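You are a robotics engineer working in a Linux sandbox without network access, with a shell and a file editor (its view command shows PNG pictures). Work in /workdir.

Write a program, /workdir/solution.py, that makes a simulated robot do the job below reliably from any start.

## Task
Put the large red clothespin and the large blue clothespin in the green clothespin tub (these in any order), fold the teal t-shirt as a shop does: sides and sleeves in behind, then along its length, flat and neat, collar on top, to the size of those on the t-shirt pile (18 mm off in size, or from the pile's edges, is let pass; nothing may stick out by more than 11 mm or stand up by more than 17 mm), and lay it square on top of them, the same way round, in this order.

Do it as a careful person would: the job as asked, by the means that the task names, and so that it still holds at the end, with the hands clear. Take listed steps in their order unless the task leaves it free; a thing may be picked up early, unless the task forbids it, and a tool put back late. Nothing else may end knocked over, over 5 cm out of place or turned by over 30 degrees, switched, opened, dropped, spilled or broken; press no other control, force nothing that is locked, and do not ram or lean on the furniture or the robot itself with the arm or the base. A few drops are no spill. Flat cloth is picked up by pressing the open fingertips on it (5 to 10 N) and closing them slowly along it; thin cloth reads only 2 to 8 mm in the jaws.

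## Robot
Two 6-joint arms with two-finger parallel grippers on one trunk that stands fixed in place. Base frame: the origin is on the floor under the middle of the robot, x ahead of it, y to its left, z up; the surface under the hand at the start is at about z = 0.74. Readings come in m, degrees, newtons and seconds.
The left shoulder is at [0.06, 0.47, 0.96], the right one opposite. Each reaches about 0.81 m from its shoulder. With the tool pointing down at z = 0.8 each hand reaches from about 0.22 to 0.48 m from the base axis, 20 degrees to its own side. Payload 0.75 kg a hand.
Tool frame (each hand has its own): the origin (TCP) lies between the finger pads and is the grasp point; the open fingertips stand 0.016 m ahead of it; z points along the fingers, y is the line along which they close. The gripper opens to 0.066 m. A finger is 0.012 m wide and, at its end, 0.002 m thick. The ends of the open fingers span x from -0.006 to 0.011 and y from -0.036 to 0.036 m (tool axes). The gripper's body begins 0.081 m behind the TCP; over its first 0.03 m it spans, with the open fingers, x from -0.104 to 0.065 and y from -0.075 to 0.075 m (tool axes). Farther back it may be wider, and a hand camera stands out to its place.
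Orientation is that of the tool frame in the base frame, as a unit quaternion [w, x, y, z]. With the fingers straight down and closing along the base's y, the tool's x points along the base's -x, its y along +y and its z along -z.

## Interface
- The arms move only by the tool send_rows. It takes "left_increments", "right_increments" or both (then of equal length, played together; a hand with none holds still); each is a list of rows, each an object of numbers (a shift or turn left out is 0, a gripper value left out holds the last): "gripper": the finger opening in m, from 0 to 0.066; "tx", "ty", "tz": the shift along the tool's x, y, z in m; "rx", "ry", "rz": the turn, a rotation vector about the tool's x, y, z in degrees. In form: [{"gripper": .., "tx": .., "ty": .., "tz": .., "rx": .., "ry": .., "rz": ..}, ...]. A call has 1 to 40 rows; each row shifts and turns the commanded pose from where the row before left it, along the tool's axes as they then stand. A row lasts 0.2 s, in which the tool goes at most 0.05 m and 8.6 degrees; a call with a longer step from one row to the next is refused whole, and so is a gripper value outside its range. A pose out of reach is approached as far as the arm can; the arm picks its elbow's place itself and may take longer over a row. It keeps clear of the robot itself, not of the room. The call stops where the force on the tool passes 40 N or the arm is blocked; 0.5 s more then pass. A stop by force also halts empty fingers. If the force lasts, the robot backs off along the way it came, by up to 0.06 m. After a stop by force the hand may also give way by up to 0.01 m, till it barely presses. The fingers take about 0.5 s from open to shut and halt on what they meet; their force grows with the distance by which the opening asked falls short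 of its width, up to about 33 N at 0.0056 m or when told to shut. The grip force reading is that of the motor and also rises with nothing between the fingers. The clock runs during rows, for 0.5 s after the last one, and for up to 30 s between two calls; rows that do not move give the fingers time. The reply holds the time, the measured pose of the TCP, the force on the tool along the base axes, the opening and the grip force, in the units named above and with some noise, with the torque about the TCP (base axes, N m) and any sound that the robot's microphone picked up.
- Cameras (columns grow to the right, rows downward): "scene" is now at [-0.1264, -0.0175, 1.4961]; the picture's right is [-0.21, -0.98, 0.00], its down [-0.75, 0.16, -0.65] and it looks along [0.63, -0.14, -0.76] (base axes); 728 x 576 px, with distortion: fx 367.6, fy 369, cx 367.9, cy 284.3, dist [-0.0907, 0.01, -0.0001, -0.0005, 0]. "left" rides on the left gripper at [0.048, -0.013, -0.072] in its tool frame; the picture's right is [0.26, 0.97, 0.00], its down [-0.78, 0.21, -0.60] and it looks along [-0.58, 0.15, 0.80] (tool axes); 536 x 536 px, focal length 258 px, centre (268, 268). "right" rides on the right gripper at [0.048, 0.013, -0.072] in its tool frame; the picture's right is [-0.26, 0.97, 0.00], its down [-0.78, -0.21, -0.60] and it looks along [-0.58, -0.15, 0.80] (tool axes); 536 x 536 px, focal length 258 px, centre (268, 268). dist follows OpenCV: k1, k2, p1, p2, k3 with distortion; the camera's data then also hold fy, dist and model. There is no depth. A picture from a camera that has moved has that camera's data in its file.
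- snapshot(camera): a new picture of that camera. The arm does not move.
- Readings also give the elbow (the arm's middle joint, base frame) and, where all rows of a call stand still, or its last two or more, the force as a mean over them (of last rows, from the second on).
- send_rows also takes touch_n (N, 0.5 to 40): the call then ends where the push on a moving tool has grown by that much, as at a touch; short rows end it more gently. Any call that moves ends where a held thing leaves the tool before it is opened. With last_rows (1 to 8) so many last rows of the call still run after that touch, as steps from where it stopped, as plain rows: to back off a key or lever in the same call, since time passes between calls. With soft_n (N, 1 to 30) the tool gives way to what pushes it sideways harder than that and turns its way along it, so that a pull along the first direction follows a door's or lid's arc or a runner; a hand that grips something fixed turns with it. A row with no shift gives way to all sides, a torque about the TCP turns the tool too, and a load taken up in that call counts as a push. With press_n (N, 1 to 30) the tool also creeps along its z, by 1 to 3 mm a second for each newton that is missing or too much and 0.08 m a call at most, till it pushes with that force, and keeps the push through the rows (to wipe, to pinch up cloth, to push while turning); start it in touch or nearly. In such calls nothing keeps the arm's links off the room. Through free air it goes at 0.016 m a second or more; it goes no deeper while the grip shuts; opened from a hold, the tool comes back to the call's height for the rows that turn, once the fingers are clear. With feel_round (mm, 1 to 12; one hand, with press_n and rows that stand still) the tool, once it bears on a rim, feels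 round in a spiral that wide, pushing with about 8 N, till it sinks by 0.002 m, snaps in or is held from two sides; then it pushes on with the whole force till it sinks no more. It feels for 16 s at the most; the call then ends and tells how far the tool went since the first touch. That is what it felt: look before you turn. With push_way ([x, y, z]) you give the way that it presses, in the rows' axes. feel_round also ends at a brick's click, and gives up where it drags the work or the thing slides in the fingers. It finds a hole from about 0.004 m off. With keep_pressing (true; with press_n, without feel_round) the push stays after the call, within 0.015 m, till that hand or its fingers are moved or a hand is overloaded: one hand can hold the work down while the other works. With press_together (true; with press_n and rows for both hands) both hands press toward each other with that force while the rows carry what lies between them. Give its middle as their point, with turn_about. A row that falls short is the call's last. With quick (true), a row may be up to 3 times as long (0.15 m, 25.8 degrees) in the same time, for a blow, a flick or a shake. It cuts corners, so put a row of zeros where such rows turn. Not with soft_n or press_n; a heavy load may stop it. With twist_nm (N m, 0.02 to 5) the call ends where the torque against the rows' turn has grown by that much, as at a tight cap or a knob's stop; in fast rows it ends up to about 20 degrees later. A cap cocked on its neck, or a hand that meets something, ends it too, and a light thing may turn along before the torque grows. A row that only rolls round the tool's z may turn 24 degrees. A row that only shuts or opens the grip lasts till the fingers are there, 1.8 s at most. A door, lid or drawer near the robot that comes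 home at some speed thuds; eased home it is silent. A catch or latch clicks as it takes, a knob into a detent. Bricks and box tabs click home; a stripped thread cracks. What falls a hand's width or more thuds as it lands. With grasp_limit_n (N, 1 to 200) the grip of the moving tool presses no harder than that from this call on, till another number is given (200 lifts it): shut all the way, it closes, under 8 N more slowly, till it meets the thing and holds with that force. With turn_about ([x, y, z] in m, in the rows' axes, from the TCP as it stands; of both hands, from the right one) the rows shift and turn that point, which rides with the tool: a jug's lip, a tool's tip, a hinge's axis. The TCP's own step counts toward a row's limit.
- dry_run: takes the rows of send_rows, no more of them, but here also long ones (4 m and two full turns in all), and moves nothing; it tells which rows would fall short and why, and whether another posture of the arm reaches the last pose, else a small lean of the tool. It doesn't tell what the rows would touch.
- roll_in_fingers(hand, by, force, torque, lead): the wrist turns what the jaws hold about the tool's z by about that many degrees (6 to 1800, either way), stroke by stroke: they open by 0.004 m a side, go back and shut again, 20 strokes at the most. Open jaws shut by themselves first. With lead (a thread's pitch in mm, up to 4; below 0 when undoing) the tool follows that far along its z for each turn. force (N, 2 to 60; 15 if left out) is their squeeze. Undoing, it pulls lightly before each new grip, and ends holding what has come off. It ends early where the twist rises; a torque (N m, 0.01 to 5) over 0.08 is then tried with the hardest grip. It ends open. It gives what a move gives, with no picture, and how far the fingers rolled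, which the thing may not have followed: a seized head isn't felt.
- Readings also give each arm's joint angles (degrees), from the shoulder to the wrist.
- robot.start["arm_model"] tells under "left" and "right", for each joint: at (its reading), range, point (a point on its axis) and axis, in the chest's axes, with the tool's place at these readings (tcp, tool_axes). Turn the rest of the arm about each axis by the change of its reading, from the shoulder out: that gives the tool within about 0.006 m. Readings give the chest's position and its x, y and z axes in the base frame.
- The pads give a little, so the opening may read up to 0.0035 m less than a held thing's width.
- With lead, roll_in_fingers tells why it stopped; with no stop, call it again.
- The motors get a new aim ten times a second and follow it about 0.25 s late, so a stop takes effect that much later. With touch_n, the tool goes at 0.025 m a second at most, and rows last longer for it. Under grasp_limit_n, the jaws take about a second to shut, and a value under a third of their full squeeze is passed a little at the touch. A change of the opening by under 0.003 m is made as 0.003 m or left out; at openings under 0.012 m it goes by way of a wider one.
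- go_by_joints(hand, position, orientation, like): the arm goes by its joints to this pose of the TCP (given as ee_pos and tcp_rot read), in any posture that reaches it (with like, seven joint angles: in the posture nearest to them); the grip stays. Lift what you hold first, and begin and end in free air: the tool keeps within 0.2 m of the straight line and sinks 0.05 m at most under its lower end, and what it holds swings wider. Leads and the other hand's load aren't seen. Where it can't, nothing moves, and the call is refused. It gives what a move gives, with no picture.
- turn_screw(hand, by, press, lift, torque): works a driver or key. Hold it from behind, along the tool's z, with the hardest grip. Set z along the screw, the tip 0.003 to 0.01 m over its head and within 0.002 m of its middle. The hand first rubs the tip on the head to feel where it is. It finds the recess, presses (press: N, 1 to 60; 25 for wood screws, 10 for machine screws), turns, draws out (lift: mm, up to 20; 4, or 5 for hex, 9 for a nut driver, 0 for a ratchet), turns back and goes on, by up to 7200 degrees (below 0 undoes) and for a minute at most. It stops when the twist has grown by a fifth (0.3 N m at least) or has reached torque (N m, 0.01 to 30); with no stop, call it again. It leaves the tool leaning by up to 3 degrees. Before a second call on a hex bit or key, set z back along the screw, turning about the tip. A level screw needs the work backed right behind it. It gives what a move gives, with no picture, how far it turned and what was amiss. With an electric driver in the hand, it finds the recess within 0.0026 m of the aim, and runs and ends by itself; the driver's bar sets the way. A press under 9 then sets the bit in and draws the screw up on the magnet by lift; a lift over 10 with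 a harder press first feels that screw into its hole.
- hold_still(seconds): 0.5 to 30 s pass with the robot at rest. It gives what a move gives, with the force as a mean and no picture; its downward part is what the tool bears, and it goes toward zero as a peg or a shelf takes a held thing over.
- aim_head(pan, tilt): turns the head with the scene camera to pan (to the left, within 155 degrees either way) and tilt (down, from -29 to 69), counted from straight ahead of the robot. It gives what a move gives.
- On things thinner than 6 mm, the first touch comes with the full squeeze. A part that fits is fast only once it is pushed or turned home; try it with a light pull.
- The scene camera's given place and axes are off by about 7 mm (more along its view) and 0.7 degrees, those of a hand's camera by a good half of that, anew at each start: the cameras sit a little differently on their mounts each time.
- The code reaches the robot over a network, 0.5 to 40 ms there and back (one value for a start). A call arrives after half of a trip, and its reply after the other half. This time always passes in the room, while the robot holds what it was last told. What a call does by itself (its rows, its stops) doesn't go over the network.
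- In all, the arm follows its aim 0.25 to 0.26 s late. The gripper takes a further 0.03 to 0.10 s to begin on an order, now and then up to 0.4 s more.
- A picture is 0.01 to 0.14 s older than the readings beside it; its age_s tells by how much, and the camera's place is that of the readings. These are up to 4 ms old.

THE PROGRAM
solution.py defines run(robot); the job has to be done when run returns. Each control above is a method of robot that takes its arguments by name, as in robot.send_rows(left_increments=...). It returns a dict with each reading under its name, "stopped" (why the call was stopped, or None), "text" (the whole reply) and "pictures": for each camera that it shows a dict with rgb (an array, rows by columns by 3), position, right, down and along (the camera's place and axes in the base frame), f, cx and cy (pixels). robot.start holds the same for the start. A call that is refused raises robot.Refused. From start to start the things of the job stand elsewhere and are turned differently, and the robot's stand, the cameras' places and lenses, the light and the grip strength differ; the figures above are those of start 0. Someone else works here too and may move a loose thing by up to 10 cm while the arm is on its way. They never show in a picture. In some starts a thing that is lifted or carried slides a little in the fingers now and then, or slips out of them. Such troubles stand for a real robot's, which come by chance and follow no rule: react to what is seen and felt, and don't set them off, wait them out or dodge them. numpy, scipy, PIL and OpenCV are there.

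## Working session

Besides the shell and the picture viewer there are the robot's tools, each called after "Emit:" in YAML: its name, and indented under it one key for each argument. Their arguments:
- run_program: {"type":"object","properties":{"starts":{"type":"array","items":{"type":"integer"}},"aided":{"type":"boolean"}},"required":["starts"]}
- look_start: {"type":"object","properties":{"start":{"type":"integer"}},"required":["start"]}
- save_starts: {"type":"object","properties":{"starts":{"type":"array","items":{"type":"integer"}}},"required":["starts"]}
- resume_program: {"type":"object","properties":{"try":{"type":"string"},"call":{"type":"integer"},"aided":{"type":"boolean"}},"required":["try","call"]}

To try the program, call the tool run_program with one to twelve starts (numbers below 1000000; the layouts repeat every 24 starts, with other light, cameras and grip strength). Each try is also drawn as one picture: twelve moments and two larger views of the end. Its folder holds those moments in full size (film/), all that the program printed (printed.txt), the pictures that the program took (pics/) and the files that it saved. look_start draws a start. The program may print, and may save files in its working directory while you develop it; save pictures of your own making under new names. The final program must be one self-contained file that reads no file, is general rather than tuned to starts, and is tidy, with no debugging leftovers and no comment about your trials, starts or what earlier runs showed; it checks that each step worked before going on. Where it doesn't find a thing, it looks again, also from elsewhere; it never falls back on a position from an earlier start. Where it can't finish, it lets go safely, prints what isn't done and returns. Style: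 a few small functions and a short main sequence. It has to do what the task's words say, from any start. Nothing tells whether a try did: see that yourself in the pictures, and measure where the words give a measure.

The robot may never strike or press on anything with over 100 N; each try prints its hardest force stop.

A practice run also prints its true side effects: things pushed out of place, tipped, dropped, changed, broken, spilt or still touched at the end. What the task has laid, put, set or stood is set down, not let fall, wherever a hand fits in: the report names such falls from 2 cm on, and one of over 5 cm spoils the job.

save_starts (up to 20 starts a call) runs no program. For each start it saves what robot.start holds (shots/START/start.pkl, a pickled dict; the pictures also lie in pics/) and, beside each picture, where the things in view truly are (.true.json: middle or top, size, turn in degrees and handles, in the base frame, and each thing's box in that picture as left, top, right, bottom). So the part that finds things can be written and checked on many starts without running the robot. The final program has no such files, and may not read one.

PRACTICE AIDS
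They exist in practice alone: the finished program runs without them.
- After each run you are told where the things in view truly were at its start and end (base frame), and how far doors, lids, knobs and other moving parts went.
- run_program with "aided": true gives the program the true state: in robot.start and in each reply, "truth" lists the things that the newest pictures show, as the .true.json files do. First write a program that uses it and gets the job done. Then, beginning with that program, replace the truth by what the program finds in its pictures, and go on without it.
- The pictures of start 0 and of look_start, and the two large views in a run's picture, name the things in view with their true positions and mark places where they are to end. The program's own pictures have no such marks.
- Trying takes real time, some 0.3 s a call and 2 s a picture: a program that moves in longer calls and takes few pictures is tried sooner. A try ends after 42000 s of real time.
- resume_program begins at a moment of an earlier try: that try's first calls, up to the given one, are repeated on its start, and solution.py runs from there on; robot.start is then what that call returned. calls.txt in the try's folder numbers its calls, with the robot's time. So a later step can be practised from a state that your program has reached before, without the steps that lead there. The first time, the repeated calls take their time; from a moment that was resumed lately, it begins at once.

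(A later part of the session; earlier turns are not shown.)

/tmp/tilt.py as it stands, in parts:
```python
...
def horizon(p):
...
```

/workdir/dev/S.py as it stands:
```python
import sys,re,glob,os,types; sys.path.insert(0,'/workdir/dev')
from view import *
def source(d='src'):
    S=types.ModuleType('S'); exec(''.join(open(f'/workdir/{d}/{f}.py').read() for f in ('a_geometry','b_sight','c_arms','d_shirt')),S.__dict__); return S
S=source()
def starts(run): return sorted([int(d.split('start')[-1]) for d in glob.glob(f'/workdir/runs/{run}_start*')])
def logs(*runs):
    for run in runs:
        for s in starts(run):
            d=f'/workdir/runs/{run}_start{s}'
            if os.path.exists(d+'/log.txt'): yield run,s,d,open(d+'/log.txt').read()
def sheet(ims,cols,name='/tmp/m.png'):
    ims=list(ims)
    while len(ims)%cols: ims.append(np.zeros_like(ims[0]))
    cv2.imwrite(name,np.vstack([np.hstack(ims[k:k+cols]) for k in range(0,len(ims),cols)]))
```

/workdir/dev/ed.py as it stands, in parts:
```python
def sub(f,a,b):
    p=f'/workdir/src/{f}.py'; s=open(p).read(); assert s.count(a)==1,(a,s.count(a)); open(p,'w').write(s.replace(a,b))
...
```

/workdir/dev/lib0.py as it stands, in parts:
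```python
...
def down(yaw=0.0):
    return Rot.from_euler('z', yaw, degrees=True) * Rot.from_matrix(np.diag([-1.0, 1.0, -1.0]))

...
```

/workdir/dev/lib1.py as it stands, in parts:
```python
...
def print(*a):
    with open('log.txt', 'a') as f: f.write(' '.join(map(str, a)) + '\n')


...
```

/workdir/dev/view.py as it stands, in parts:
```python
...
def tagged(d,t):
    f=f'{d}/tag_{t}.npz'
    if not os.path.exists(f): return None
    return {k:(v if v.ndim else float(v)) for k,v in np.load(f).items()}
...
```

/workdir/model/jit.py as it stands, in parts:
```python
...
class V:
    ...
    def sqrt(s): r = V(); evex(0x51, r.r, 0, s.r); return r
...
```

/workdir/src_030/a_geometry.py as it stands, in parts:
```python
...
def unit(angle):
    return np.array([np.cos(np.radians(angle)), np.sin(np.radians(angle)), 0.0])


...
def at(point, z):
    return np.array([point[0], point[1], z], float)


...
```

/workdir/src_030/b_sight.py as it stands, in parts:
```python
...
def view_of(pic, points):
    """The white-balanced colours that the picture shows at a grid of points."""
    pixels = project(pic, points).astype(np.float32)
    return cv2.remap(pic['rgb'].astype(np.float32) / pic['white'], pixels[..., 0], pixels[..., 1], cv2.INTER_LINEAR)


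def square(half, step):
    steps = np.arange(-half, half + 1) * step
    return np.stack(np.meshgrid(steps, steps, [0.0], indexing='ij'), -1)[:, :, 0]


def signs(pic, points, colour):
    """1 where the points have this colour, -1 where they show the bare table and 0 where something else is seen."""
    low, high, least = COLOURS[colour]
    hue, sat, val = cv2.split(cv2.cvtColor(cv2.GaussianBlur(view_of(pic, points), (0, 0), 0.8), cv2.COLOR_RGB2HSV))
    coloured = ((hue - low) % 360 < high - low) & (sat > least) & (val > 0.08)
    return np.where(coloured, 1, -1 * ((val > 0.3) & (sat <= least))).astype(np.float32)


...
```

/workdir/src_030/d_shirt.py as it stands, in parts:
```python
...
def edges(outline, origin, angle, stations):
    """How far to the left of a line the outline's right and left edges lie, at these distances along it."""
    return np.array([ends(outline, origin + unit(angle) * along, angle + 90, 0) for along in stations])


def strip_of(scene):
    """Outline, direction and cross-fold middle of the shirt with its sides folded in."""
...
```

```bash
cd /workdir; cat /tmp/s9.py; cat > /tmp/van.py <<'E'
import sys; sys.path.insert(0,'/workdir/dev')
from S import *
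from scipy.stats import theilslopes
exec(open('/tmp/tilt.py').read().split('rows=[]')[0].split('from S import *')[1])
def seen_axis(p,mid,angle,show=None):
    u,v=S.unit(angle),S.unit(angle+90); c=S.square(200,0.001)[40:361:4]
    pts=S.at(mid,0.748)+c[...,:1]*u+c[...,1:2]*v; s=S.signs(p,pts,'teal'); planes=[]; info=[]
    for side in (1,-1):
        e=(s>0)&(np.roll(s,-side,1)<=0)&(np.roll(s,-side*9,1)<0)&(side*c[...,1]>0.05)&(side*c[...,1]<0.19)
        if e.sum()<10: return None
        k,b=theilslopes(c[e][:,1],c[e][:,0])[:2]
        planes.append(np.cross(u+k*v,S.at(mid,0.748)+v*b-p['position'])); info+=[int(e.sum()),round(b*1000)]
    w=np.cross(*planes); w/=w@u
    return np.degrees(w@v),np.degrees(w[2]),info
if __name__=='__main__':
  rows=[]
  for run,s,d,L in logs(*sys.argv[1:]):
    for n,part in enumerate(L.split('>> take_middle')[1:]):
        a,mid=eval(part.split('\n')[0]); o=[]
        for H,sg in (('R',1),('L',-1)):
            p=tagged(d,f'takemiddle{H}{n}')
            if p is None: continue
            R=np.array([p['right'],p['down'],p['along']]).T; ty=R@np.array([0.966,-0.207*sg,-0.155*sg]); ty*=np.sign(ty@S.unit(a))
            r=seen_axis(p,mid,a)
            if r: o.append(f"{H} yaw {np.degrees(ty@S.unit(a+90))-r[0]:5.1f} tilt read {-np.degrees(ty[2]):5.1f} hid {r[1]:5.1f} {r[2]}")
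            if H=='R': o.append(f'hor {-horizon(p)[0]:5.1f}')
        if o: rows.append((s%24,run,s,*o))
  for r in sorted(rows): print(*r)
E
python3 /tmp/van.py 027 028 029 030
```

```text
import sys; sys.path.insert(0,'/workdir/dev')
from S import *
A=[]
for run,s,d,L in logs(*sys.argv[1:]):
    for m in re.finditer(r'snap scene (foldontopile\d) own=(\[\[.*?\]\]) neck=(\[.*?\]) open=(\S+) top=(\S+)',L):
        own=np.array(eval(m[2])); neck=np.array(eval(m[3])); p=tagged(d,m[1])
        try: o,a,mid=S.strip_of(p)
        except S.Miss: continue
        v=S.unit(a+90); e=S.edges(o,mid,a,(-0.225,0,0.17))
        hem0=(own[:2].mean(0)-mid)@v-e[0].mean(); neck0=(neck-mid)@v-e[2].mean(); du0=(own[0]-own[1])@S.unit(a)
        rest=L[m.end():]; n=re.search(r'snap scene (\w*end1\w*) own=(\[\[.*?\]\]) neck=(\[.*?\]) open=(\S+) top=(\S+)',rest)
        if not n or 'foldontopile' in rest[:n.start()].replace('PILE foldontopile',''): continue
        part=rest[:n.start()]; c,yaw=eval(re.findall(r'<< box (.*)',part)[-1]); U,V=S.unit(yaw),S.unit(yaw+90)
        own=np.array(eval(n[2]))-c; neck=np.array(eval(n[3]))-c
        ta=list(map(float,re.findall(r'<< tips_aside (\S+)',part)[:2])); retry=len(re.findall(r'w=0.06[56]',part.split('>> take_middle')[1].split('1.0')[0]))
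        r=np.array([ta[0]-ta[1],own[:2].mean(0)@V-hem0,neck@V-neck0,own[0]@U,own[1]@U,neck@U,du0])*1000; A.append(r)
        print(run,s,'ta %.0f hemV %.0f collarV %.0f | H2u %.0f H1u %.0f necku %.0f | strip du %.0f'%tuple(r),'scissor %.0f'%(r[1]-r[2]),n[5])
A=np.array(A); print(np.median(A,0).round(),np.polyfit(A[:,0],A[:,1]-A[:,2],1),np.std(A[:,1]-A[:,2]))
0 028 0 R yaw   4.5 tilt read   2.3 hid   3.2 [43, 98, 23, -94] hor   0.6
0 028 0 R yaw  -2.1 tilt read  -0.5 hid  -1.7 [41, 98, 25, -94] hor   0.6
1 028 1 R yaw   0.1 tilt read   2.1 hid   3.5 [41, 162, 18, -90] hor   2.3 L yaw   0.4 tilt read  -0.0 hid  -0.6 [18, 96, 49, -118]
1 028 1 R yaw  -5.2 tilt read  -0.2 hid   3.0 [50, 133, 25, -87] hor   2.2 L yaw  -2.7 tilt read   0.4 hid   1.7 [10, 97, 46, -104]
2 027 2 R yaw  10.4 tilt read  -0.6 hid   2.1 [29, 188, 25, -96] hor  -0.3 L yaw   4.2 tilt read   0.3 hid  -3.3 [16, 97, 41, -90]
2 029 26 R yaw   3.2 tilt read  -0.9 hid  -0.0 [52, 159, 15, -94] hor  -0.9 L yaw   6.1 tilt read  -0.2 hid  -2.9 [19, 99, 40, -77]
3 028 3 R yaw   8.3 tilt read   2.2 hid  -2.4 [50, 141, 14, -98] hor  -3.4
4 028 4 R yaw   4.9 tilt read   2.5 hid   2.4 [41, 80, 23, -93] hor   1.6 L yaw   0.3 tilt read   0.3 hid  -0.8 [14, 95, 57, -133]
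4 028 4 R yaw  -2.9 tilt read   2.2 hid   0.4 [48, 70, 19, -95] hor   1.8 L yaw   0.2 tilt read   0.7 hid  -0.0 [20, 90, 58, -141]
4 030 4 R yaw   6.6 tilt read   2.2 hid   2.0 [44, 70, 16, -97] hor   1.9 L yaw   0.2 tilt read  -0.2 hid  -0.0 [23, 93, 62, -138]
5 028 5 R yaw  10.5 tilt read  -0.5 hid   4.7 [47, 111, 22, -93] hor  -1.5 L yaw   8.7 tilt read   0.4 hid  -3.4 [15, 96, 38, -74]
5 028 5 hor  -1.5 L yaw   3.9 tilt read   0.6 hid  -0.0 [10, 100, 42, -64]
6 028 6 hor   0.0
6 029 6 hor  -0.0 L yaw   3.8 tilt read  -0.5 hid   2.0 [21, 95, 49, -116]
6 030 6 R yaw   4.8 tilt read  -0.6 hid   1.9 [54, 148, 21, -95] hor  -0.1 L yaw  -2.3 tilt read  -0.3 hid   8.2 [27, 100, 54, -116]
7 029 31 hor   2.3 L yaw   2.1 tilt read  -0.3 hid  -1.0 [17, 86, 51, -107]
7 030 7 R yaw   0.0 tilt read   2.5 hid   2.3 [46, 128, 16, -101] hor   1.9 L yaw   0.7 tilt read   0.2 hid  -0.2 [17, 95, 50, -99]
8 027 8 R yaw   1.0 tilt read   2.3 hid   3.5 [58, 152, 23, -94] hor   0.6 L yaw   3.2 tilt read   0.1 hid   0.3 [19, 98, 57, -136]
8 029 32 R yaw  -2.5 tilt read   2.2 hid   2.6 [35, 157, 24, -92] hor   1.2 L yaw   3.3 tilt read  -0.5 hid   0.2 [21, 92, 57, -140]
9 027 9 R yaw   5.2 tilt read  -0.6 hid  -0.5 [41, 101, 17, -99] hor  -2.3 L yaw   6.4 tilt read   0.0 hid   0.3 [12, 95, 53, -118]
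9 029 33 hor  -1.8
10 028 10 R yaw  -0.2 tilt read   2.6 hid  -1.2 [42, 108, 10, -103] hor  -0.6 L yaw  -1.1 tilt read   0.8 hid   3.5 [27, 88, 61, -153]
10 028 10 hor  -0.6 L yaw  -1.8 tilt read   0.8 hid   3.7 [22, 86, 62, -152]
11 027 11 hor  -0.2 L yaw   3.0 tilt read  -0.6 hid  -0.2 [21, 93, 45, -182]
11 029 35 R yaw  -0.2 tilt read   2.0 hid  -0.0 [45, 109, 24, -94] hor  -0.8
11 030 35 R yaw   5.1 tilt read  -1.1 hid  -0.0 [37, 99, 31, -91] hor  -0.7
12 027 12 hor  -3.3 L yaw   2.3 tilt read   0.5 hid  -1.1 [22, 91, 43, -88]
12 029 36 R yaw  10.3 tilt read   5.4 hid  -1.5 [36, 76, 11, -96] hor  -4.0 L yaw   0.3 tilt read   0.3 hid  -0.6 [13, 91, 41, -84]
13 027 13 R yaw   1.0 tilt read  -0.4 hid   5.3 [30, 169, 30, -77] hor   4.7 L yaw   5.3 tilt read   0.5 hid  -1.1 [18, 103, 49, -110]
13 030 13 R yaw   2.9 tilt read   5.6 hid   5.8 [43, 152, 24, -87] hor   4.7 L yaw   0.0 tilt read   1.0 hid   3.2 [15, 100, 58, -110]
14 027 14 R yaw  -1.6 tilt read   3.1 hid   0.5 [52, 152, 12, -95] hor  -0.7 L yaw   7.0 tilt read   0.3 hid  -4.5 [18, 101, 45, -84]
16 028 16 hor   0.1
17 028 17 hor   1.5 L yaw   1.8 tilt read   0.2 hid  -4.0 [23, 93, 46, -95]
17 028 17 hor   1.6 L yaw   0.3 tilt read   0.5 hid  -0.0 [22, 98, 44, -81]
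17 029 41 R yaw   4.9 tilt read  -0.3 hid   5.5 [33, 151, 19, -100] hor   2.0 L yaw   2.9 tilt read   0.4 hid  -2.5 [11, 99, 51, -94]
17 030 17 hor   1.6 L yaw  -0.8 tilt read   0.1 hid  -1.7 [24, 97, 47, -97]
18 027 18 R yaw  -1.9 tilt read  -1.1 hid  -0.1 [61, 179, 25, -98] hor   0.7 L yaw   3.0 tilt read  -3.7 hid   0.5 [37, 90, 61, -134]
18 029 42 R yaw  -2.8 tilt read  -0.8 hid  -0.7 [51, 153, 24, -102] hor   0.7
19 027 19 hor   2.0 L yaw   0.5 tilt read  -0.1 hid   0.5 [16, 95, 46, -89]
20 027 20 R yaw   6.6 tilt read  -0.7 hid   3.8 [40, 164, 19, -91] hor   2.6 L yaw   8.3 tilt read  -0.5 hid  -1.8 [13, 104, 55, -128]
20 029 44 R yaw  -2.5 tilt read  -0.3 hid   3.9 [29, 170, 24, -87] hor   2.6 L yaw   5.9 tilt read  -0.2 hid  -2.6 [15, 104, 52, -105]
20 030 20 R yaw   5.7 tilt read  -1.1 hid   4.1 [43, 164, 27, -87] hor   2.6 L yaw   0.1 tilt read  -0.2 hid   1.3 [19, 92, 55, -115]
20 030 44 R yaw   9.7 tilt read  -0.3 hid   6.0 [51, 150, 28, -84] hor   2.8 L yaw   3.5 tilt read   0.1 hid  -1.3 [16, 96, 47, -102]
21 027 21 R yaw   7.2 tilt read   5.5 hid   2.0 [47, 108, 24, -91] hor   1.1 L yaw  -0.1 tilt read  -6.3 hid   2.4 [37, 94, 57, -123]
21 029 45 R yaw  10.6 tilt read  -0.7 hid   3.5 [47, 89, 18, -86] hor   0.7 L yaw  -0.5 tilt read  -3.3 hid   4.1 [51, 84, 62, -156]
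21 030 45 R yaw  11.1 tilt read  11.3 hid   1.9 [55, 108, 26, -93] hor   0.3 L yaw   1.1 tilt read  -3.1 hid   4.2 [23, 96, 57, -116]
22 027 22 hor  -1.0 L yaw   5.8 tilt read  -0.4 hid  -5.5 [13, 93, 54, -115]
22 029 46 R yaw   5.6 tilt read   8.4 hid   1.7 [42, 88, 16, -91] hor  -0.2 L yaw   2.7 tilt read  -0.5 hid  -3.3 [15, 93, 49, -115]
22 030 22 hor  -0.9 L yaw   5.2 tilt read  -0.3 hid  -5.7 [14, 92, 53, -115]
22 030 46 R yaw   8.3 tilt read   2.5 hid   2.3 [37, 81, 22, -95] hor  -0.1 L yaw   1.1 tilt read  -0.6 hid  -2.2 [24, 92, 48, -103]
23 028 23 hor  -0.1 L yaw  -4.1 tilt read  -0.0 hid   1.3 [14, 89, 56, -133]
23 028 23 hor  -0.3
```

```bash
cd /workdir; cat > /tmp/van2.py <<'E'
import sys; sys.path.insert(0,'/workdir/dev')
from S import *
exec(open('/tmp/tilt.py').read().split('rows=[]')[0].split('from S import *')[1])
def own_edge(p,mid,angle,side):
    u,v=S.unit(angle),S.unit(angle+90); c=S.square(150,0.001)[90:211:2]
    pts=S.at(mid,0.748)+c[...,:1]*u+c[...,1:2]*v; s=S.signs(p,pts,'teal')
    e=(s>0)&(np.roll(s,-side,1)<=0)&(np.roll(S.view_of(p,pts).max(2),-side*4,1)>0)&(np.roll(s,side*15,1)>0)&(np.roll(s,-side*6,1)<=0)&(side*c[...,1]>0.075)&(side*c[...,1]<0.12)
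    k,b=np.polyfit(c[e][:,0],c[e][:,1],1); return np.degrees(k),b*1000,e.sum()
A=[]
for run,s,d,L in logs(*sys.argv[1:]):
    k=-1
    for m in re.finditer(r'snap scene (foldontopile\d) own=(\[\[.*?\]\]) neck=(\[.*?\]) open=(\S+) top=(\S+)',L):
        own=np.array(eval(m[2])); neck=np.array(eval(m[3])); p=tagged(d,m[1])
        try: o,a,mid=S.strip_of(p)
        except S.Miss: continue
        v=S.unit(a+90); e=S.edges(o,mid,a,(-0.225,0,0.17))
        hem0=(own[:2].mean(0)-mid)@v-e[0].mean(); neck0=(neck-mid)@v-e[2].mean()
        rest=L[m.end():]; n=re.search(r'snap scene (drapeevenly\d|\w*pulled\w*|\w*end1\w*) own=(\[\[.*?\]\]) neck=(\[.*?\]) open=(\S+) top=(\S+)',rest)
        if not n or 'foldontopile' in rest[:n.start()].replace('PILE foldontopile',''): continue
        part=rest[:n.start()]; c,yaw=eval(re.findall(r'<< box (.*)',part)[-1]); U,V=S.unit(yaw),S.unit(yaw+90)
        own=np.array(eval(n[2]))-c; neck=np.array(eval(n[3]))-c
        ta=list(map(float,re.findall(r'<< tips_aside (\S+)',part)[:2])); tag=re.search(r'takemiddleR(\d)',part)[1]
        ys=[]
        for H,sg in (('R',1),('L',-1)):
            p=tagged(d,f'takemiddle{H}{tag}')
            R=np.array([p['right'],p['down'],p['along']]).T; ty=R@np.array([0.966,-0.207*sg,-0.155*sg]); ty*=np.sign(ty@S.unit(a))
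            r=own_edge(p,mid,a,-sg); ys+=[np.degrees(ty@v),-r[0]]
            if H=='R': tilt=-np.degrees(ty[2])-horizon(p)[0]
        r=[(ta[0]-ta[1])*1000,*ys,tilt,(own[:2].mean(0)@V-hem0)*1000,(neck@V-neck0)*1000]; A.append(r)
        print(run,s,n[1],'ta %.0f | R yaw read %.1f hid %.1f | L read %.1f hid %.1f | tilt %.1f | hemV %.0f collarV %.0f'%tuple(r),'scissor %.0f'%(r[-2]-r[-1]))
A=np.array(A); X=np.c_[np.ones(len(A)),A[:,0],A[:,1]+A[:,2],A[:,3]+A[:,4],A[:,5]]; y=A[:,6]-A[:,7]
k=np.linalg.lstsq(X,y,rcond=None)[0]; print(k.round(2),np.std(y),np.std(y-X@k), np.sqrt(np.diag(np.linalg.inv(X.T@X)))*np.std(y-X@k))
E
python3 /tmp/van2.py 027 028 029 030
```

```text
027 2 pulled ta 0 | R yaw read 5.3 hid 2.5 | L read 0.4 hid 5.1 | tilt -0.9 | hemV -8 collarV -13 scissor 4
027 8 pulled ta -13 | R yaw read 0.1 hid -1.3 | L read 0.2 hid 3.6 | tilt 2.8 | hemV -28 collarV -3 scissor -25
027 9 pulled ta -2 | R yaw read 5.1 hid 2.8 | L read 0.4 hid 8.3 | tilt -2.9 | hemV -1 collarV -1 scissor 0
027 11 pulled ta 17 | R yaw read -0.2 hid -0.4 | L read 0.0 hid 3.2 | tilt 1.8 | hemV -1 collarV 21 scissor -22Traceback (most recent call last):
  File "/tmp/van2.py", line 27, in <module>
    r=own_edge(p,mid,a,-sg); ys+=[np.degrees(ty@v),-r[0]]
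  File "/tmp/van2.py", line 8, in own_edge
    k,b=np.polyfit(c[e][:,0],c[e][:,1],1); return np.degrees(k),b*1000,e.sum()
        ~~~~~~~~~~^^^^^^^^^^^^^^^^^^^^^^^
    raise TypeError("expected non-empty vector for x")
TypeError: expected non-empty vector for x
```

```bash
cd /workdir; python3 - <<'E'
import re
s=open('/tmp/van2.py').read()
a=s.index('def own_edge'); b=s.index('A=[]')
s=s[:a]+'''IMS=[]
def own_edge(p,mid,angle,side):
    u,v=S.unit(angle),S.unit(angle+90); c=S.square(140,0.001)[70:211,200:]
    pts=S.at(mid,0.748)+c[...,:1]*u+c[...,1:2]*v*side; s=S.signs(p,pts,'teal')
    n=(s>0).sum(1); k,b=np.polyfit(np.arange(-70,71),n,1)
    IMS.append(np.hstack([np.clip(S.view_of(p,pts)*250,0,255).astype(np.uint8)[:,:,::-1],np.dstack([(s*120+120).astype(np.uint8)]*3)]))
    return np.degrees(k)*side,b+60,0
'''+s[b:]+"\nsheet(IMS[:80],10)\n"
open('/tmp/van2.py','w').write(s)
E
python3 /tmp/van2.py 027 028 029 030
```

```text
027 2 pulled ta 0 | R yaw read 5.3 hid -4.7 | L read 0.4 hid 4.8 | tilt -0.9 | hemV -8 collarV -13 scissor 4
027 8 pulled ta -13 | R yaw read 0.1 hid -1.9 | L read 0.2 hid 3.5 | tilt 2.8 | hemV -28 collarV -3 scissor -25
027 9 pulled ta -2 | R yaw read 5.1 hid -2.3 | L read 0.4 hid 7.0 | tilt -2.9 | hemV -1 collarV -1 scissor 0
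027 11 pulled ta 17 | R yaw read -0.2 hid 6.9 | L read 0.0 hid 2.8 | tilt 1.8 | hemV -1 collarV 21 scissor -22
027 12 pulled ta 9 | R yaw read 5.0 hid 3.8 | L read 0.0 hid 3.4 | tilt -1.0 | hemV -16 collarV -33 scissor 17
027 13 pulled ta 19 | R yaw read 5.2 hid -10.5 | L read 0.2 hid 4.3 | tilt 4.2 | hemV -7 collarV 23 scissor -30
027 14 pulled ta -9 | R yaw read 0.0 hid 4.0 | L read -0.1 hid 3.2 | tilt 2.4 | hemV -7 collarV -14 scissor 7
027 18 pulled ta -2 | R yaw read 0.5 hid -3.5 | L read 0.8 hid 2.6 | tilt -0.4 | hemV -9 collarV 7 scissor -16
027 19 pulled ta 5 | R yaw read 4.6 hid 1.0 | L read 0.7 hid 1.0 | tilt 4.4 | hemV -9 collarV -9 scissor -1
027 20 pulled ta 12 | R yaw read 5.2 hid -1.1 | L read 0.9 hid -1.5 | tilt 2.0 | hemV 9 collarV 12 scissor -3
027 21 pulled ta 11 | R yaw read 5.2 hid -2.9 | L read 0.4 hid 0.9 | tilt 6.7 | hemV 1 collarV 4 scissor -3
027 22 pulled ta 27 | R yaw read 5.0 hid -4.9 | L read -0.3 hid 1.9 | tilt -1.8 | hemV -13 collarV 16 scissor -29
028 0 pulled ta 15 | R yaw read 0.5 hid -2.4 | L read 0.4 hid 2.0 | tilt 2.9 | hemV -29 collarV 9 scissor -38
028 0 pulledb ta 16 | R yaw read 0.7 hid -5.6 | L read 0.7 hid 1.9 | tilt 0.0 | hemV -24 collarV 2 scissor -26
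028 1 pulled ta -10 | R yaw read -0.1 hid -1.3 | L read 0.1 hid -0.7 | tilt 4.4 | hemV -3 collarV -1 scissor -1
028 1 pulledb ta -10 | R yaw read -0.1 hid -4.7 | L read -0.0 hid -2.0 | tilt 2.0 | hemV -25 collarV 15 scissor -40
028 3 pulled ta -2 | R yaw read 5.1 hid 3.0 | L read -0.1 hid 3.1 | tilt -1.1 | hemV 23 collarV -24 scissor 47
028 4 pulled ta 28 | R yaw read -0.1 hid -0.4 | L read 0.2 hid 0.1 | tilt 4.0 | hemV -20 collarV 16 scissor -35
028 4 pulledb ta 23 | R yaw read 4.8 hid -0.1 | L read 0.1 hid -1.2 | tilt 4.2 | hemV -31 collarV 21 scissor -51
028 5 pulled ta 4 | R yaw read 5.3 hid -5.6 | L read 0.5 hid 8.8 | tilt -2.0 | hemV 6 collarV -14 scissor 20
028 5 pulledb ta 6 | R yaw read 5.3 hid -0.1 | L read 0.4 hid 5.4 | tilt -2.1 | hemV 37 collarV -4 scissor 41
028 6 pulled ta -8 | R yaw read 10.6 hid -10.2 | L read 0.5 hid 8.3 | tilt 6.3 | hemV -38 collarV -64 scissor 27
028 10 pulled ta -3 | R yaw read 5.1 hid 2.8 | L read 0.2 hid 1.5 | tilt 5.9 | hemV -13 collarV -33 scissor 20
028 10 pulledb ta -2 | R yaw read 5.3 hid 2.8 | L read -0.3 hid 0.4 | tilt 2.0 | hemV -16 collarV 0 scissor -17
028 17 pulled ta -20 | R yaw read 0.1 hid 3.3 | L read 0.3 hid 0.6 | tilt 4.5 | hemV -10 collarV -4 scissor -6
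028 17 pulledb ta -21 | R yaw read 5.2 hid 2.3 | L read 0.0 hid 0.8 | tilt 4.4 | hemV -4 collarV 4 scissor -8
028 23 pulled ta 11 | R yaw read 5.0 hid -1.8 | L read 0.2 hid -0.4 | tilt 5.2 | hemV -3 collarV 18 scissor -21
028 23 pulledb ta 12 | R yaw read 4.6 hid 3.7 | L read -0.1 hid 0.1 | tilt -0.1 | hemV -5 collarV -5 scissor -0
029 6 drapeevenly0 ta -14 | R yaw read 5.1 hid -5.0 | L read 0.3 hid 4.1 | tilt -0.6 | hemV 13 collarV -10 scissor 23
029 26 drapeevenly0 ta -4 | R yaw read 5.0 hid -1.4 | L read 0.5 hid 2.2 | tilt -1.8 | hemV 21 collarV -3 scissor 24
029 31 drapeevenly0 ta -10 | R yaw read 5.4 hid 4.3 | L read 0.5 hid 1.5 | tilt 4.2 | hemV 11 collarV 5 scissor 6
029 32 drapeevenly0 ta -13 | R yaw read -0.2 hid -3.7 | L read 0.5 hid 3.8 | tilt 3.4 | hemV 28 collarV 11 scissor 17
029 33 drapeevenly0 ta 0 | R yaw read 5.0 hid 3.1 | L read 0.4 hid -0.5 | tilt 0.1 | hemV 13 collarV 3 scissor 10
029 35 drapeevenly0 ta 20 | R yaw read -0.2 hid -2.3 | L read 0.5 hid 2.0 | tilt 1.2 | hemV 2 collarV 22 scissor -20
029 36 drapeevenly0 ta 9 | R yaw read 5.1 hid 2.2 | L read 0.0 hid 3.5 | tilt 1.5 | hemV 13 collarV -18 scissor 32
029 41 drapeevenly0 ta -19 | R yaw read 4.7 hid -5.6 | L read 0.3 hid 0.1 | tilt 1.7 | hemV 12 collarV -5 scissor 17
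029 42 drapeevenly0 ta -4 | R yaw read 0.1 hid -1.8 | L read 0.4 hid 4.4 | tilt -0.0 | hemV 28 collarV 17 scissor 11
029 44 drapeevenly0 ta 13 | R yaw read 0.1 hid -3.0 | L read 0.2 hid 2.0 | tilt 2.3 | hemV 12 collarV 10 scissor 3
029 45 drapeevenly0 ta 12 | R yaw read 5.1 hid -2.7 | L read 0.5 hid 0.8 | tilt -0.0 | hemV 8 collarV 21 scissor -14
029 46 drapeevenly0 ta 19 | R yaw read 4.6 hid -3.3 | L read 0.1 hid 3.9 | tilt 8.2 | hemV 14 collarV 10 scissor 4
030 4 drapeevenly0 ta 31 | R yaw read 4.9 hid -2.3 | L read 0.2 hid -1.2 | tilt 4.1 | hemV 6 collarV 21 scissor -15
030 6 drapeevenly0 ta -13 | R yaw read 5.0 hid -0.1 | L read 0.4 hid 0.6 | tilt -0.7 | hemV 7 collarV 0 scissor 6
030 7 drapeevenly0 ta -8 | R yaw read 5.6 hid -4.1 | L read 0.6 hid -1.0 | tilt 4.3 | hemV 6 collarV -2 scissor 8
030 13 drapeevenly0 ta 19 | R yaw read 5.2 hid -4.7 | L read -0.0 hid 2.6 | tilt 10.3 | hemV 10 collarV 14 scissor -5
030 17 drapeevenly0 ta -19 | R yaw read 4.7 hid 0.7 | L read 0.1 hid -1.3 | tilt 4.6 | hemV 8 collarV 23 scissor -15
030 20 drapeevenly0 ta 12 | R yaw read 4.9 hid -2.8 | L read 0.5 hid 0.7 | tilt 1.5 | hemV -1 collarV 34 scissor -35
030 22 drapeevenly0 ta 27 | R yaw read 5.0 hid -4.7 | L read -0.0 hid 2.1 | tilt 1.1 | hemV 19 collarV 5 scissor 14
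030 35 drapeevenly0 ta 17 | R yaw read 5.1 hid -1.9 | L read 0.5 hid 1.9 | tilt -1.8 | hemV -3 collarV 32 scissor -34
030 44 drapeevenly0 ta 14 | R yaw read 5.0 hid 0.0 | L read 0.1 hid 2.4 | tilt 2.5 | hemV -23 collarV 17 scissor -40
030 45 drapeevenly0 ta 8 | R yaw read 9.8 hid -1.3 | L read 0.6 hid 1.2 | tilt 11.6 | hemV -16 collarV 27 scissor -43
030 46 drapeevenly0 ta 22 | R yaw read 4.7 hid -5.9 | L read 0.3 hid 1.6 | tilt 2.4 | hemV 6 collarV 30 scissor -24
[-12.76  -0.56   1.59   4.01  -1.09] 22.893838288019623 17.49757328374357 [4.74980646 0.17659301 0.62111437 1.09301054 0.81682445]
```

```bash
cd /workdir; COLS=6 RES=0.0011 python3 dev/pk.py 030 22,35,46,4,7,17 drapeevenly0,end1; cp /tmp/m.png /tmp/a.png; COLS=6 RES=0.0011 python3 dev/pk.py 029 26,31,32,33,41,42 drapeevenly0,end1; python3 -c "
import cv2,numpy as np
cv2.imwrite('/tmp/m.png',np.vstack([cv2.imread('/tmp/a.png'),cv2.imread('/tmp/m.png')]))"; grep -c '^DRAPE' runs/030*/log.txt runs/029*/log.txt
```

```text
runs/030_start0/log.txt:0
runs/030_start13/log.txt:1
runs/030_start17/log.txt:2
runs/030_start20/log.txt:1
runs/030_start22/log.txt:2
runs/030_start35/log.txt:2
runs/030_start4/log.txt:2
runs/030_start44/log.txt:4
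runs/030_start45/log.txt:2
runs/030_start46/log.txt:2
runs/030_start6/log.txt:3
runs/030_start7/log.txt:1
runs/029_start26/log.txt:2
runs/029_start31/log.txt:4
runs/029_start32/log.txt:3
runs/029_start33/log.txt:2
runs/029_start35/log.txt:4
runs/029_start36/log.txt:2
runs/029_start41/log.txt:3
runs/029_start42/log.txt:3
runs/029_start44/log.txt:2
runs/029_start45/log.txt:2
runs/029_start46/log.txt:3
runs/029_start6/log.txt:3
```

View /tmp/m.png

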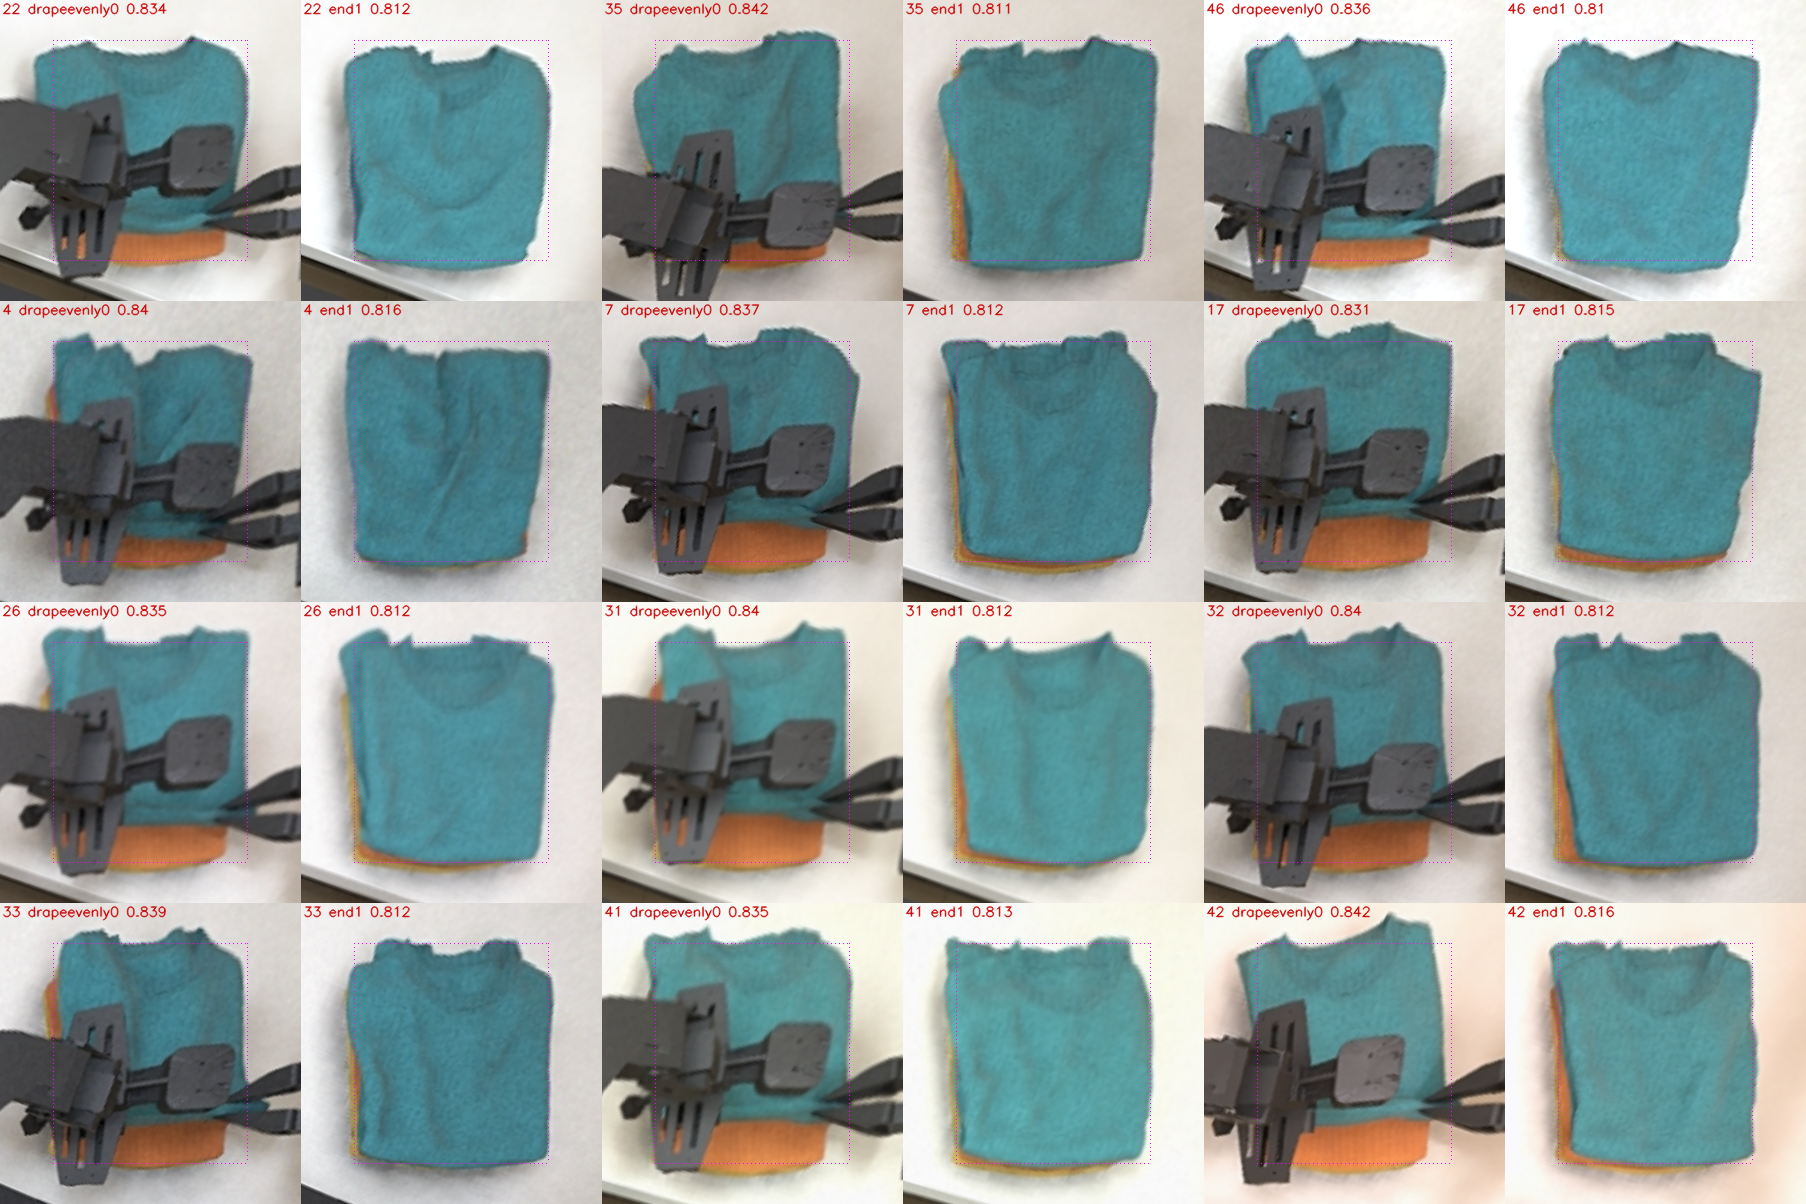

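```bash
cd /workdir; for f in dev/x025.py dev/x026.py dev/x027.py dev/x028.py; do echo "== $f"; cut -c1-210 $f | head -32; done; grep -h 'edges drape' runs/030*/log.txt | head -0; for d in runs/029* runs/030*; do echo $d $(grep 'edges drape' $d/log.txt | python3 -c "
import sys,numpy as np
for l in sys.stdin:
    e=np.array(eval(l.split('evenly')[1])); print(f'{np.ptp(e)}({(e.max()+e.min())/2:.0f})',end=' ')"); done
```

```text
== dev/x025.py

def experiment():
    global STRIP_WIDTH, GRIP_SPAN, attempt, leave_fold, edges
    L = DEV.layout; k = {0: 0, 1: 1, 3: 2, 4: 3, 5: 4, 6: 5, 23: 6, 10: 7, 15: 8, 16: 9, 17: 10, 7: 11}.get(L, 0)
    STRIP_WIDTH, GRIP_SPAN = ((0.18, 0.086), (0.19, 0.086), (0.2, 0.086), (0.18, 0.108))[k % 4]
    for h in HANDS: FAR_FOLD[h] += (STRIP_WIDTH - 0.19) / 2
    log('VARIANT', STRIP_WIDTH, GRIP_SPAN)
    _edges, _leave = edges, leave_fold
    def edges(*a):
        e = _edges(*a); log('   edges', sys._getframe(1).f_code.co_name, (e * 1000).astype(int).tolist()); return e
    def packet(arms, pile, tag):
        o = cloth(arms.look('scene', tag), PILE_TOP + 0.014)
        e = _edges(o, pile[0], pile[1], (-0.1, -0.05, 0, 0.05, 0.085)); f = _edges(o, pile[0], pile[1] - 90, (-0.08, -0.055, 0, 0.055, 0.08))
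        log('PACKET', tag, 'R', (e[:, 0] * 1000).astype(int), 'L', (e[:, 1] * 1000).astype(int), 'near', (f[:, 0] * 1000).astype(int), 'far', (f[:, 1] * 1000).astype(int))
    def side_views(arms, pile, n):
        c, yaw = pile
        with suppress(Miss):
            P = {h: pose_at(at(c + unit(yaw + 90) * s * 0.3, 0.778), yaw - 90 * s, 28, yaw - 90 * s) for h, s in SIDE.items()}
            arms.play(leg({h: moved(h, p, UP * 0.1) for h, p in P.items()}, 0.066), leg({h: moved(h, p) for h, p in P.items()}))
            arms.look('left', f'sideL{n}'); arms.look('right', f'sideR{n}')
            park(arms)
    def pat(arms, pile, spots, turn):
        c, yaw = pile; legs = []
        for u, v in spots:
            p = reach('right', at(c + unit(yaw) * u + unit(yaw + 90) * v, 0.8), yaw + turn)
            legs += [leg({'right': landed(p, 0.066, 0.835)}, 0.066), leg({'right': landed(p, 0.066, 0.783)}, step=0.02), leg(['right']), leg({'right': landed(p, 0.066, 0.835)})]
        arms.play(leg(raised(legs[0][0], 0.05)), *legs)
        arms.play(leg(raised(legs[0][0], 0.07)))
    def leave_fold(arms):
        f = sys._getframe(1).f_locals; pile = f['pile']; log('HANG', brief(f['hang']))
        packet(arms, pile, 'pulled')
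        _leave(arms); packet(arms, pile, 'end0'); side_views(arms, pile, 0)
== dev/x026.py

def experiment():
    global attempt, leave_fold, edges, fold_sides, take_far_fold, take_middle, pat_flat, Hang
    L = DEV.layout; K = {0: 0, 1: 1, 3: 2, 4: 3, 5: 4, 6: 5, 23: 6, 10: 7, 15: 8, 16: 9, 17: 10, 7: 11}.get(L, 0)
    _edges, _leave, _sides, _far, _pat = edges, leave_fold, fold_sides, take_far_fold, pat_flat
    state = {}
    def edges(*a):
        e = _edges(*a); log('   edges', sys._getframe(1).f_code.co_name, (e * 1000).astype(int).tolist()); return e
    def packet(arms, pile, tag):
        o = cloth(arms.look('scene', tag), PILE_TOP + 0.014)
        e = _edges(o, pile[0], pile[1], (-0.1, -0.05, 0, 0.05, 0.085)); f = _edges(o, pile[0], pile[1] - 90, (-0.08, -0.055, 0, 0.055, 0.08))
        log('PACKET', tag, 'R', (e[:, 0] * 1000).astype(int), 'L', (e[:, 1] * 1000).astype(int), 'near', (f[:, 0] * 1000).astype(int), 'far', (f[:, 1] * 1000).astype(int))
    def shot(arms, name, angle, middle, cams=('left', 'right', 'scene')):
        for cam in cams: arms.look(cam, f'{name}{cam[0].upper()}')
        F = np.array([unit(angle), unit(angle + 90), UP]); r = arms.reading
        log('STAGE', name, repr({h: dict(tip=np.round(F @ (tips(arms.pose(h)) - middle) * 1000, 1).tolist(), aim=np.round(F @ (tips(arms.aim[h]) - middle) * 1000, 1).tolist(),
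            y=np.round(F @ rot(arms.pose(h)).apply([0, 1, 0]), 3).tolist(), F=np.round(F @ r[h + '_wrist_force'], 1).tolist(), M=np.round(F @ r[h + '_moment'], 2).tolist(), w=arms.width(h)) for h in HANDS}))
    def staged(arms, angle, middle, name, press=0.012, slide=0.0, du=0.0):
        u, v = unit(angle), unit(angle + 90); log('TRIAL', name, round(angle, 2), np.round(middle, 4).tolist(), press, slide, du)
        for span in np.arange(GRIP_SPAN, 0.14, 0.004):
            poses = {h: straddling(h, at(middle, TABLE) + v * s * span / 2 + u * s * du / 2 - unit(radial(h, middle)) * (0.0 if slide else 0.005), angle, 38, 0, (1, 5, 5)) for h, s in SIDE.items()}
            if sum(SIDE[h] * (pose[:3] + rot(pose).apply(GRIPPER_CORNER)) for h, pose in poses.items()) @ v > 0.008: break
        poses = hover(arms, poses, BITE); shot(arms, name + 'h', angle, middle, ('left', 'right'))
        low = {h: shifted(p, -unit(radial(h, middle)) * slide) for h, p in poses.items()}
        arms.play(leg(sunk(poses, BITE, -0.015), BITE), leg(sunk(poses, BITE, -0.003)), leg(sunk(low, BITE, press - 0.003), step=0.015)); shot(arms, name + 'p', angle, middle)
        arms.play(leg(sunk(low, 0.036, press), 0.036, rows=2)); shot(arms, name + 'm', angle, middle)
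        arms.play(leg(sunk(low, 0.014, press + 0.003), 0.014, rows=2), leg(sunk(low, 0, press), 0.0)); shot(arms, name + 'c', angle, middle)
        need(all(map(arms.holds, HANDS)), 'the fingers caught no cloth')
        hang = Hang(arms, angle, middle)
        carry(arms, hang.at(middle, 0.82, angle, roll=0, part=0.5, step=0.02), hang.at(middle, 0.85, angle, roll=0, part=0.5, step=0.02)); shot(arms, name + 'u', angle, middle)
        return hang
    def take_middle(arms, angle, middle):
== dev/x027.py

def experiment():
    global attempt, leave_fold, edges, check_edges
    _edges, _leave, _attempt = edges, leave_fold, attempt
    def edges(*a):
        e = _edges(*a); log('   edges', sys._getframe(1).f_code.co_name, (e * 1000).astype(int).tolist()); return e
    def packet(arms, pile, tag):
        o = cloth(arms.look('scene', tag), PILE_TOP + 0.014)
        e = _edges(o, pile[0], pile[1], (-0.1, -0.05, 0, 0.05, 0.085)); f = _edges(o, pile[0], pile[1] - 90, (-0.08, -0.055, 0, 0.055, 0.08))
        log('PACKET', tag, 'R', (e[:, 0] * 1000).astype(int), 'L', (e[:, 1] * 1000).astype(int), 'near', (f[:, 0] * 1000).astype(int), 'far', (f[:, 1] * 1000).astype(int))
    def leave_fold(arms):
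        f = sys._getframe(1).f_locals; pile = f['pile']; log('HANG', brief(f['hang']))
        packet(arms, pile, 'pulled'); _leave(arms); packet(arms, pile, 'end0')
    def check_edges(arms, *pile):
        packet(arms, pile, 'end1'); c, yaw = pile
        with suppress(Miss):
            P = {h: pose_at(at(c + unit(yaw + 90) * s * 0.3, 0.778), yaw - 90 * s, 28, yaw - 90 * s) for h, s in SIDE.items()}
            arms.play(leg({h: moved(h, p, UP * 0.1) for h, p in P.items()}, 0.066), leg({h: moved(h, p) for h, p in P.items()}))
            arms.look('left', 'sideL'); arms.look('right', 'sideR')
            park(arms)
    def attempt(arms, tries, step, *args):
        return _attempt(arms, 2 if step.__name__ == 'fold_onto_pile' else tries, step, *args)
== dev/x028.py

def experiment():
    global attempt, leave_fold, edges, check_edges, lift_middle, fold_onto_pile, lay_out
    _edges, _leave, _attempt, _lift, _fold = edges, leave_fold, attempt, lift_middle, fold_onto_pile
    DEV.round = -1
    def edges(*a):
        e = _edges(*a); log('   edges', sys._getframe(1).f_code.co_name, (e * 1000).astype(int).tolist()); return e
    def packet(arms, pile, tag):
        tag += 'b' * DEV.round
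        o = cloth(arms.look('scene', tag), PILE_TOP + 0.014)
        e = _edges(o, pile[0], pile[1], (-0.1, -0.05, 0, 0.05, 0.085)); f = _edges(o, pile[0], pile[1] - 90, (-0.08, -0.055, 0, 0.055, 0.08))
        log('PACKET', tag, 'R', (e[:, 0] * 1000).astype(int), 'L', (e[:, 1] * 1000).astype(int), 'near', (f[:, 0] * 1000).astype(int), 'far', (f[:, 1] * 1000).astype(int))
    def hands(arms, tag):
        log('HANDS', tag, {h: [np.round(arms.aim[h], 4).tolist(), np.round(arms.pose(h), 4).tolist(), arms.width(h)] for h in HANDS})
        arms.look('left', tag + 'L'); arms.look('right', tag + 'R')
    def lift_middle(arms, hang, angle, middle, pile):
        _lift(arms, hang, angle, middle, pile)
        if DEV.round:
            hang.wider = 0.021; return
        for k, (wider, roll, skew) in enumerate(((0.013, 22, 0), (0.021, 22, 0), (0.021, 22, 0.018), (0.021, 22, -0.018), (0.021, 10, 0), (0.021, 34, 0), (0.029, 22, 0), (0.025, 22, 0))):
            hang.wider, hang.roll, hang.skew = wider, roll, skew
            if k: carry(arms, hang.over(pile, 0.1, 0.13, 20, 0.8, 0.04), hang.over(pile, 0.18, 0.21, 31, step=0.04))
            if k == 7: break
            drape(arms, hang, pile); packet(arms, pile, f'd{k}'); hands(arms, f'd{k}')
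    def leave_fold(arms):
        f = sys._getframe(1).f_locals; pile = f['pile']; log('HANG', brief(f['hang']))
        packet(arms, pile, 'pulled'); hands(arms, 'pulled' + 'b' * DEV.round); _leave(arms); packet(arms, pile, 'end0')
    def check_edges(arms, *pile):
        packet(arms, pile, 'end1'); c, yaw = pile
        legs = []
        for u, v, turn in ((0.075, -0.06, 0), (0.06, 0, 0), (0.075, 0.06, 0)):
            pose = reach('right', at(c + unit(yaw) * u + unit(yaw + 90) * v, 0.8), yaw + turn)
runs/029_start26 215(4) 227(4)
runs/029_start31 198(-2) 206(7) 200(0) 205(-2)
runs/029_start32 210(11) 233(10) 222(-1)
runs/029_start33 199(0) 215(6)
runs/029_start35 182(2) 190(0) 195(4) 199(-2)
runs/029_start36 206(-11) 222(-2)
runs/029_start41 216(3) 227(8) 219(4)
runs/029_start42 213(14) 220(9) 214(3)
runs/029_start44 204(-2) 211(2)
runs/029_start45 247(8) 235(2)
runs/029_start46 209(4) 230(9) 210(-5)
runs/029_start6 223(2) 230(6) 229(0)
runs/030_start0
runs/030_start13 230(4)
runs/030_start17 221(6) 222(-1)
runs/030_start20 240(-5)
runs/030_start22 230(12) 215(2)
runs/030_start35 221(18) 237(6)
runs/030_start4 212(-2) 210(4)
runs/030_start44 234(-14) 238(8) 246(6) 250(3)
runs/030_start45 259(-10) 272(5)
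runs/030_start46 215(10) 210(-4)
runs/030_start6 214(8) 215(-8) 217(-4)
runs/030_start7 226(-1)
```

```bash
cd /workdir; cat dev/ed.py; cat > /tmp/e1.py <<'E'
import sys; sys.path.insert(0,'/workdir/dev')
from ed import sub, func
sub('b_sight','''# ---------------------------------------------------------------- the shirt's outline
''','''def horizon_tilt(pic):
    """By how many degrees the table's far edge seems to rise to the left, as a hand's camera sees it from low down."""
    def sharpness(tilt):
        axes = Rot.from_euler('x', tilt, degrees=True).apply(np.eye(3)[::-1])
        table = (signs(pic, pic['position'] + [1, 0, -0.1] + square(60, 0.004) @ axes, 'teal') < 0).mean(1)
        return (table[:-2] - table[2:]).max() - 0.002 * abs(tilt)

    return max(np.arange(-6, 6.5, 0.5), key=sharpness)


# ---------------------------------------------------------------- the shirt's outline
''')
E
python3 /tmp/e1.py; python3 - <<'E'
import sys; sys.path.insert(0,'/workdir/dev')
from S import *
import time
exec(open('/tmp/tilt.py').read().split('rows=[]')[0].split('from S import *')[1])
E=[]
for run,s,d,L in logs('027','028','029','030'):
    p=tagged(d,'takemiddleR0')
    if p is not None: t=time.time(); E.append((S.horizon_tilt(p),horizon(p)[0]))
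E=np.array(E); print(np.round(E[:,0]-E[:,1],1))
E
```

```text
def sub(f,a,b):
    p=f'/workdir/src/{f}.py'; s=open(p).read(); assert s.count(a)==1,(a,s.count(a)); open(p,'w').write(s.replace(a,b))
def func(f,name,new):
    import re
    p=f'/workdir/src/{f}.py'; s=open(p).read()
    m=re.search(rf'^(def|class) {name}\b.*?(?=^(def |class |# ---)|\Z)',s,re.S|re.M); assert m,name
    open(p,'w').write(s[:m.start()]+new.strip('\n')+('\n\n\n' if m.end()<len(s) else '\n')*bool(new)+s[m.end():])
[-0.3  0.1  0.2 -0.2 -0.8  0.7 -0.2  0.2  0.   0.1  0.6 -0.5  0.6  0.3
 -0.4  0.3 -0.   0.  -0.1  0.1  0.6 -0.3  0.5 -0.4  0.8  0.2  0.7  0.2
 -0.5  0.5  0.2  0.1  0.7  0.8 -0.1  0.4  0.9  0.7  0.6  0.1  0.1  0.3
  0.3 -0.2 -0.1]
```

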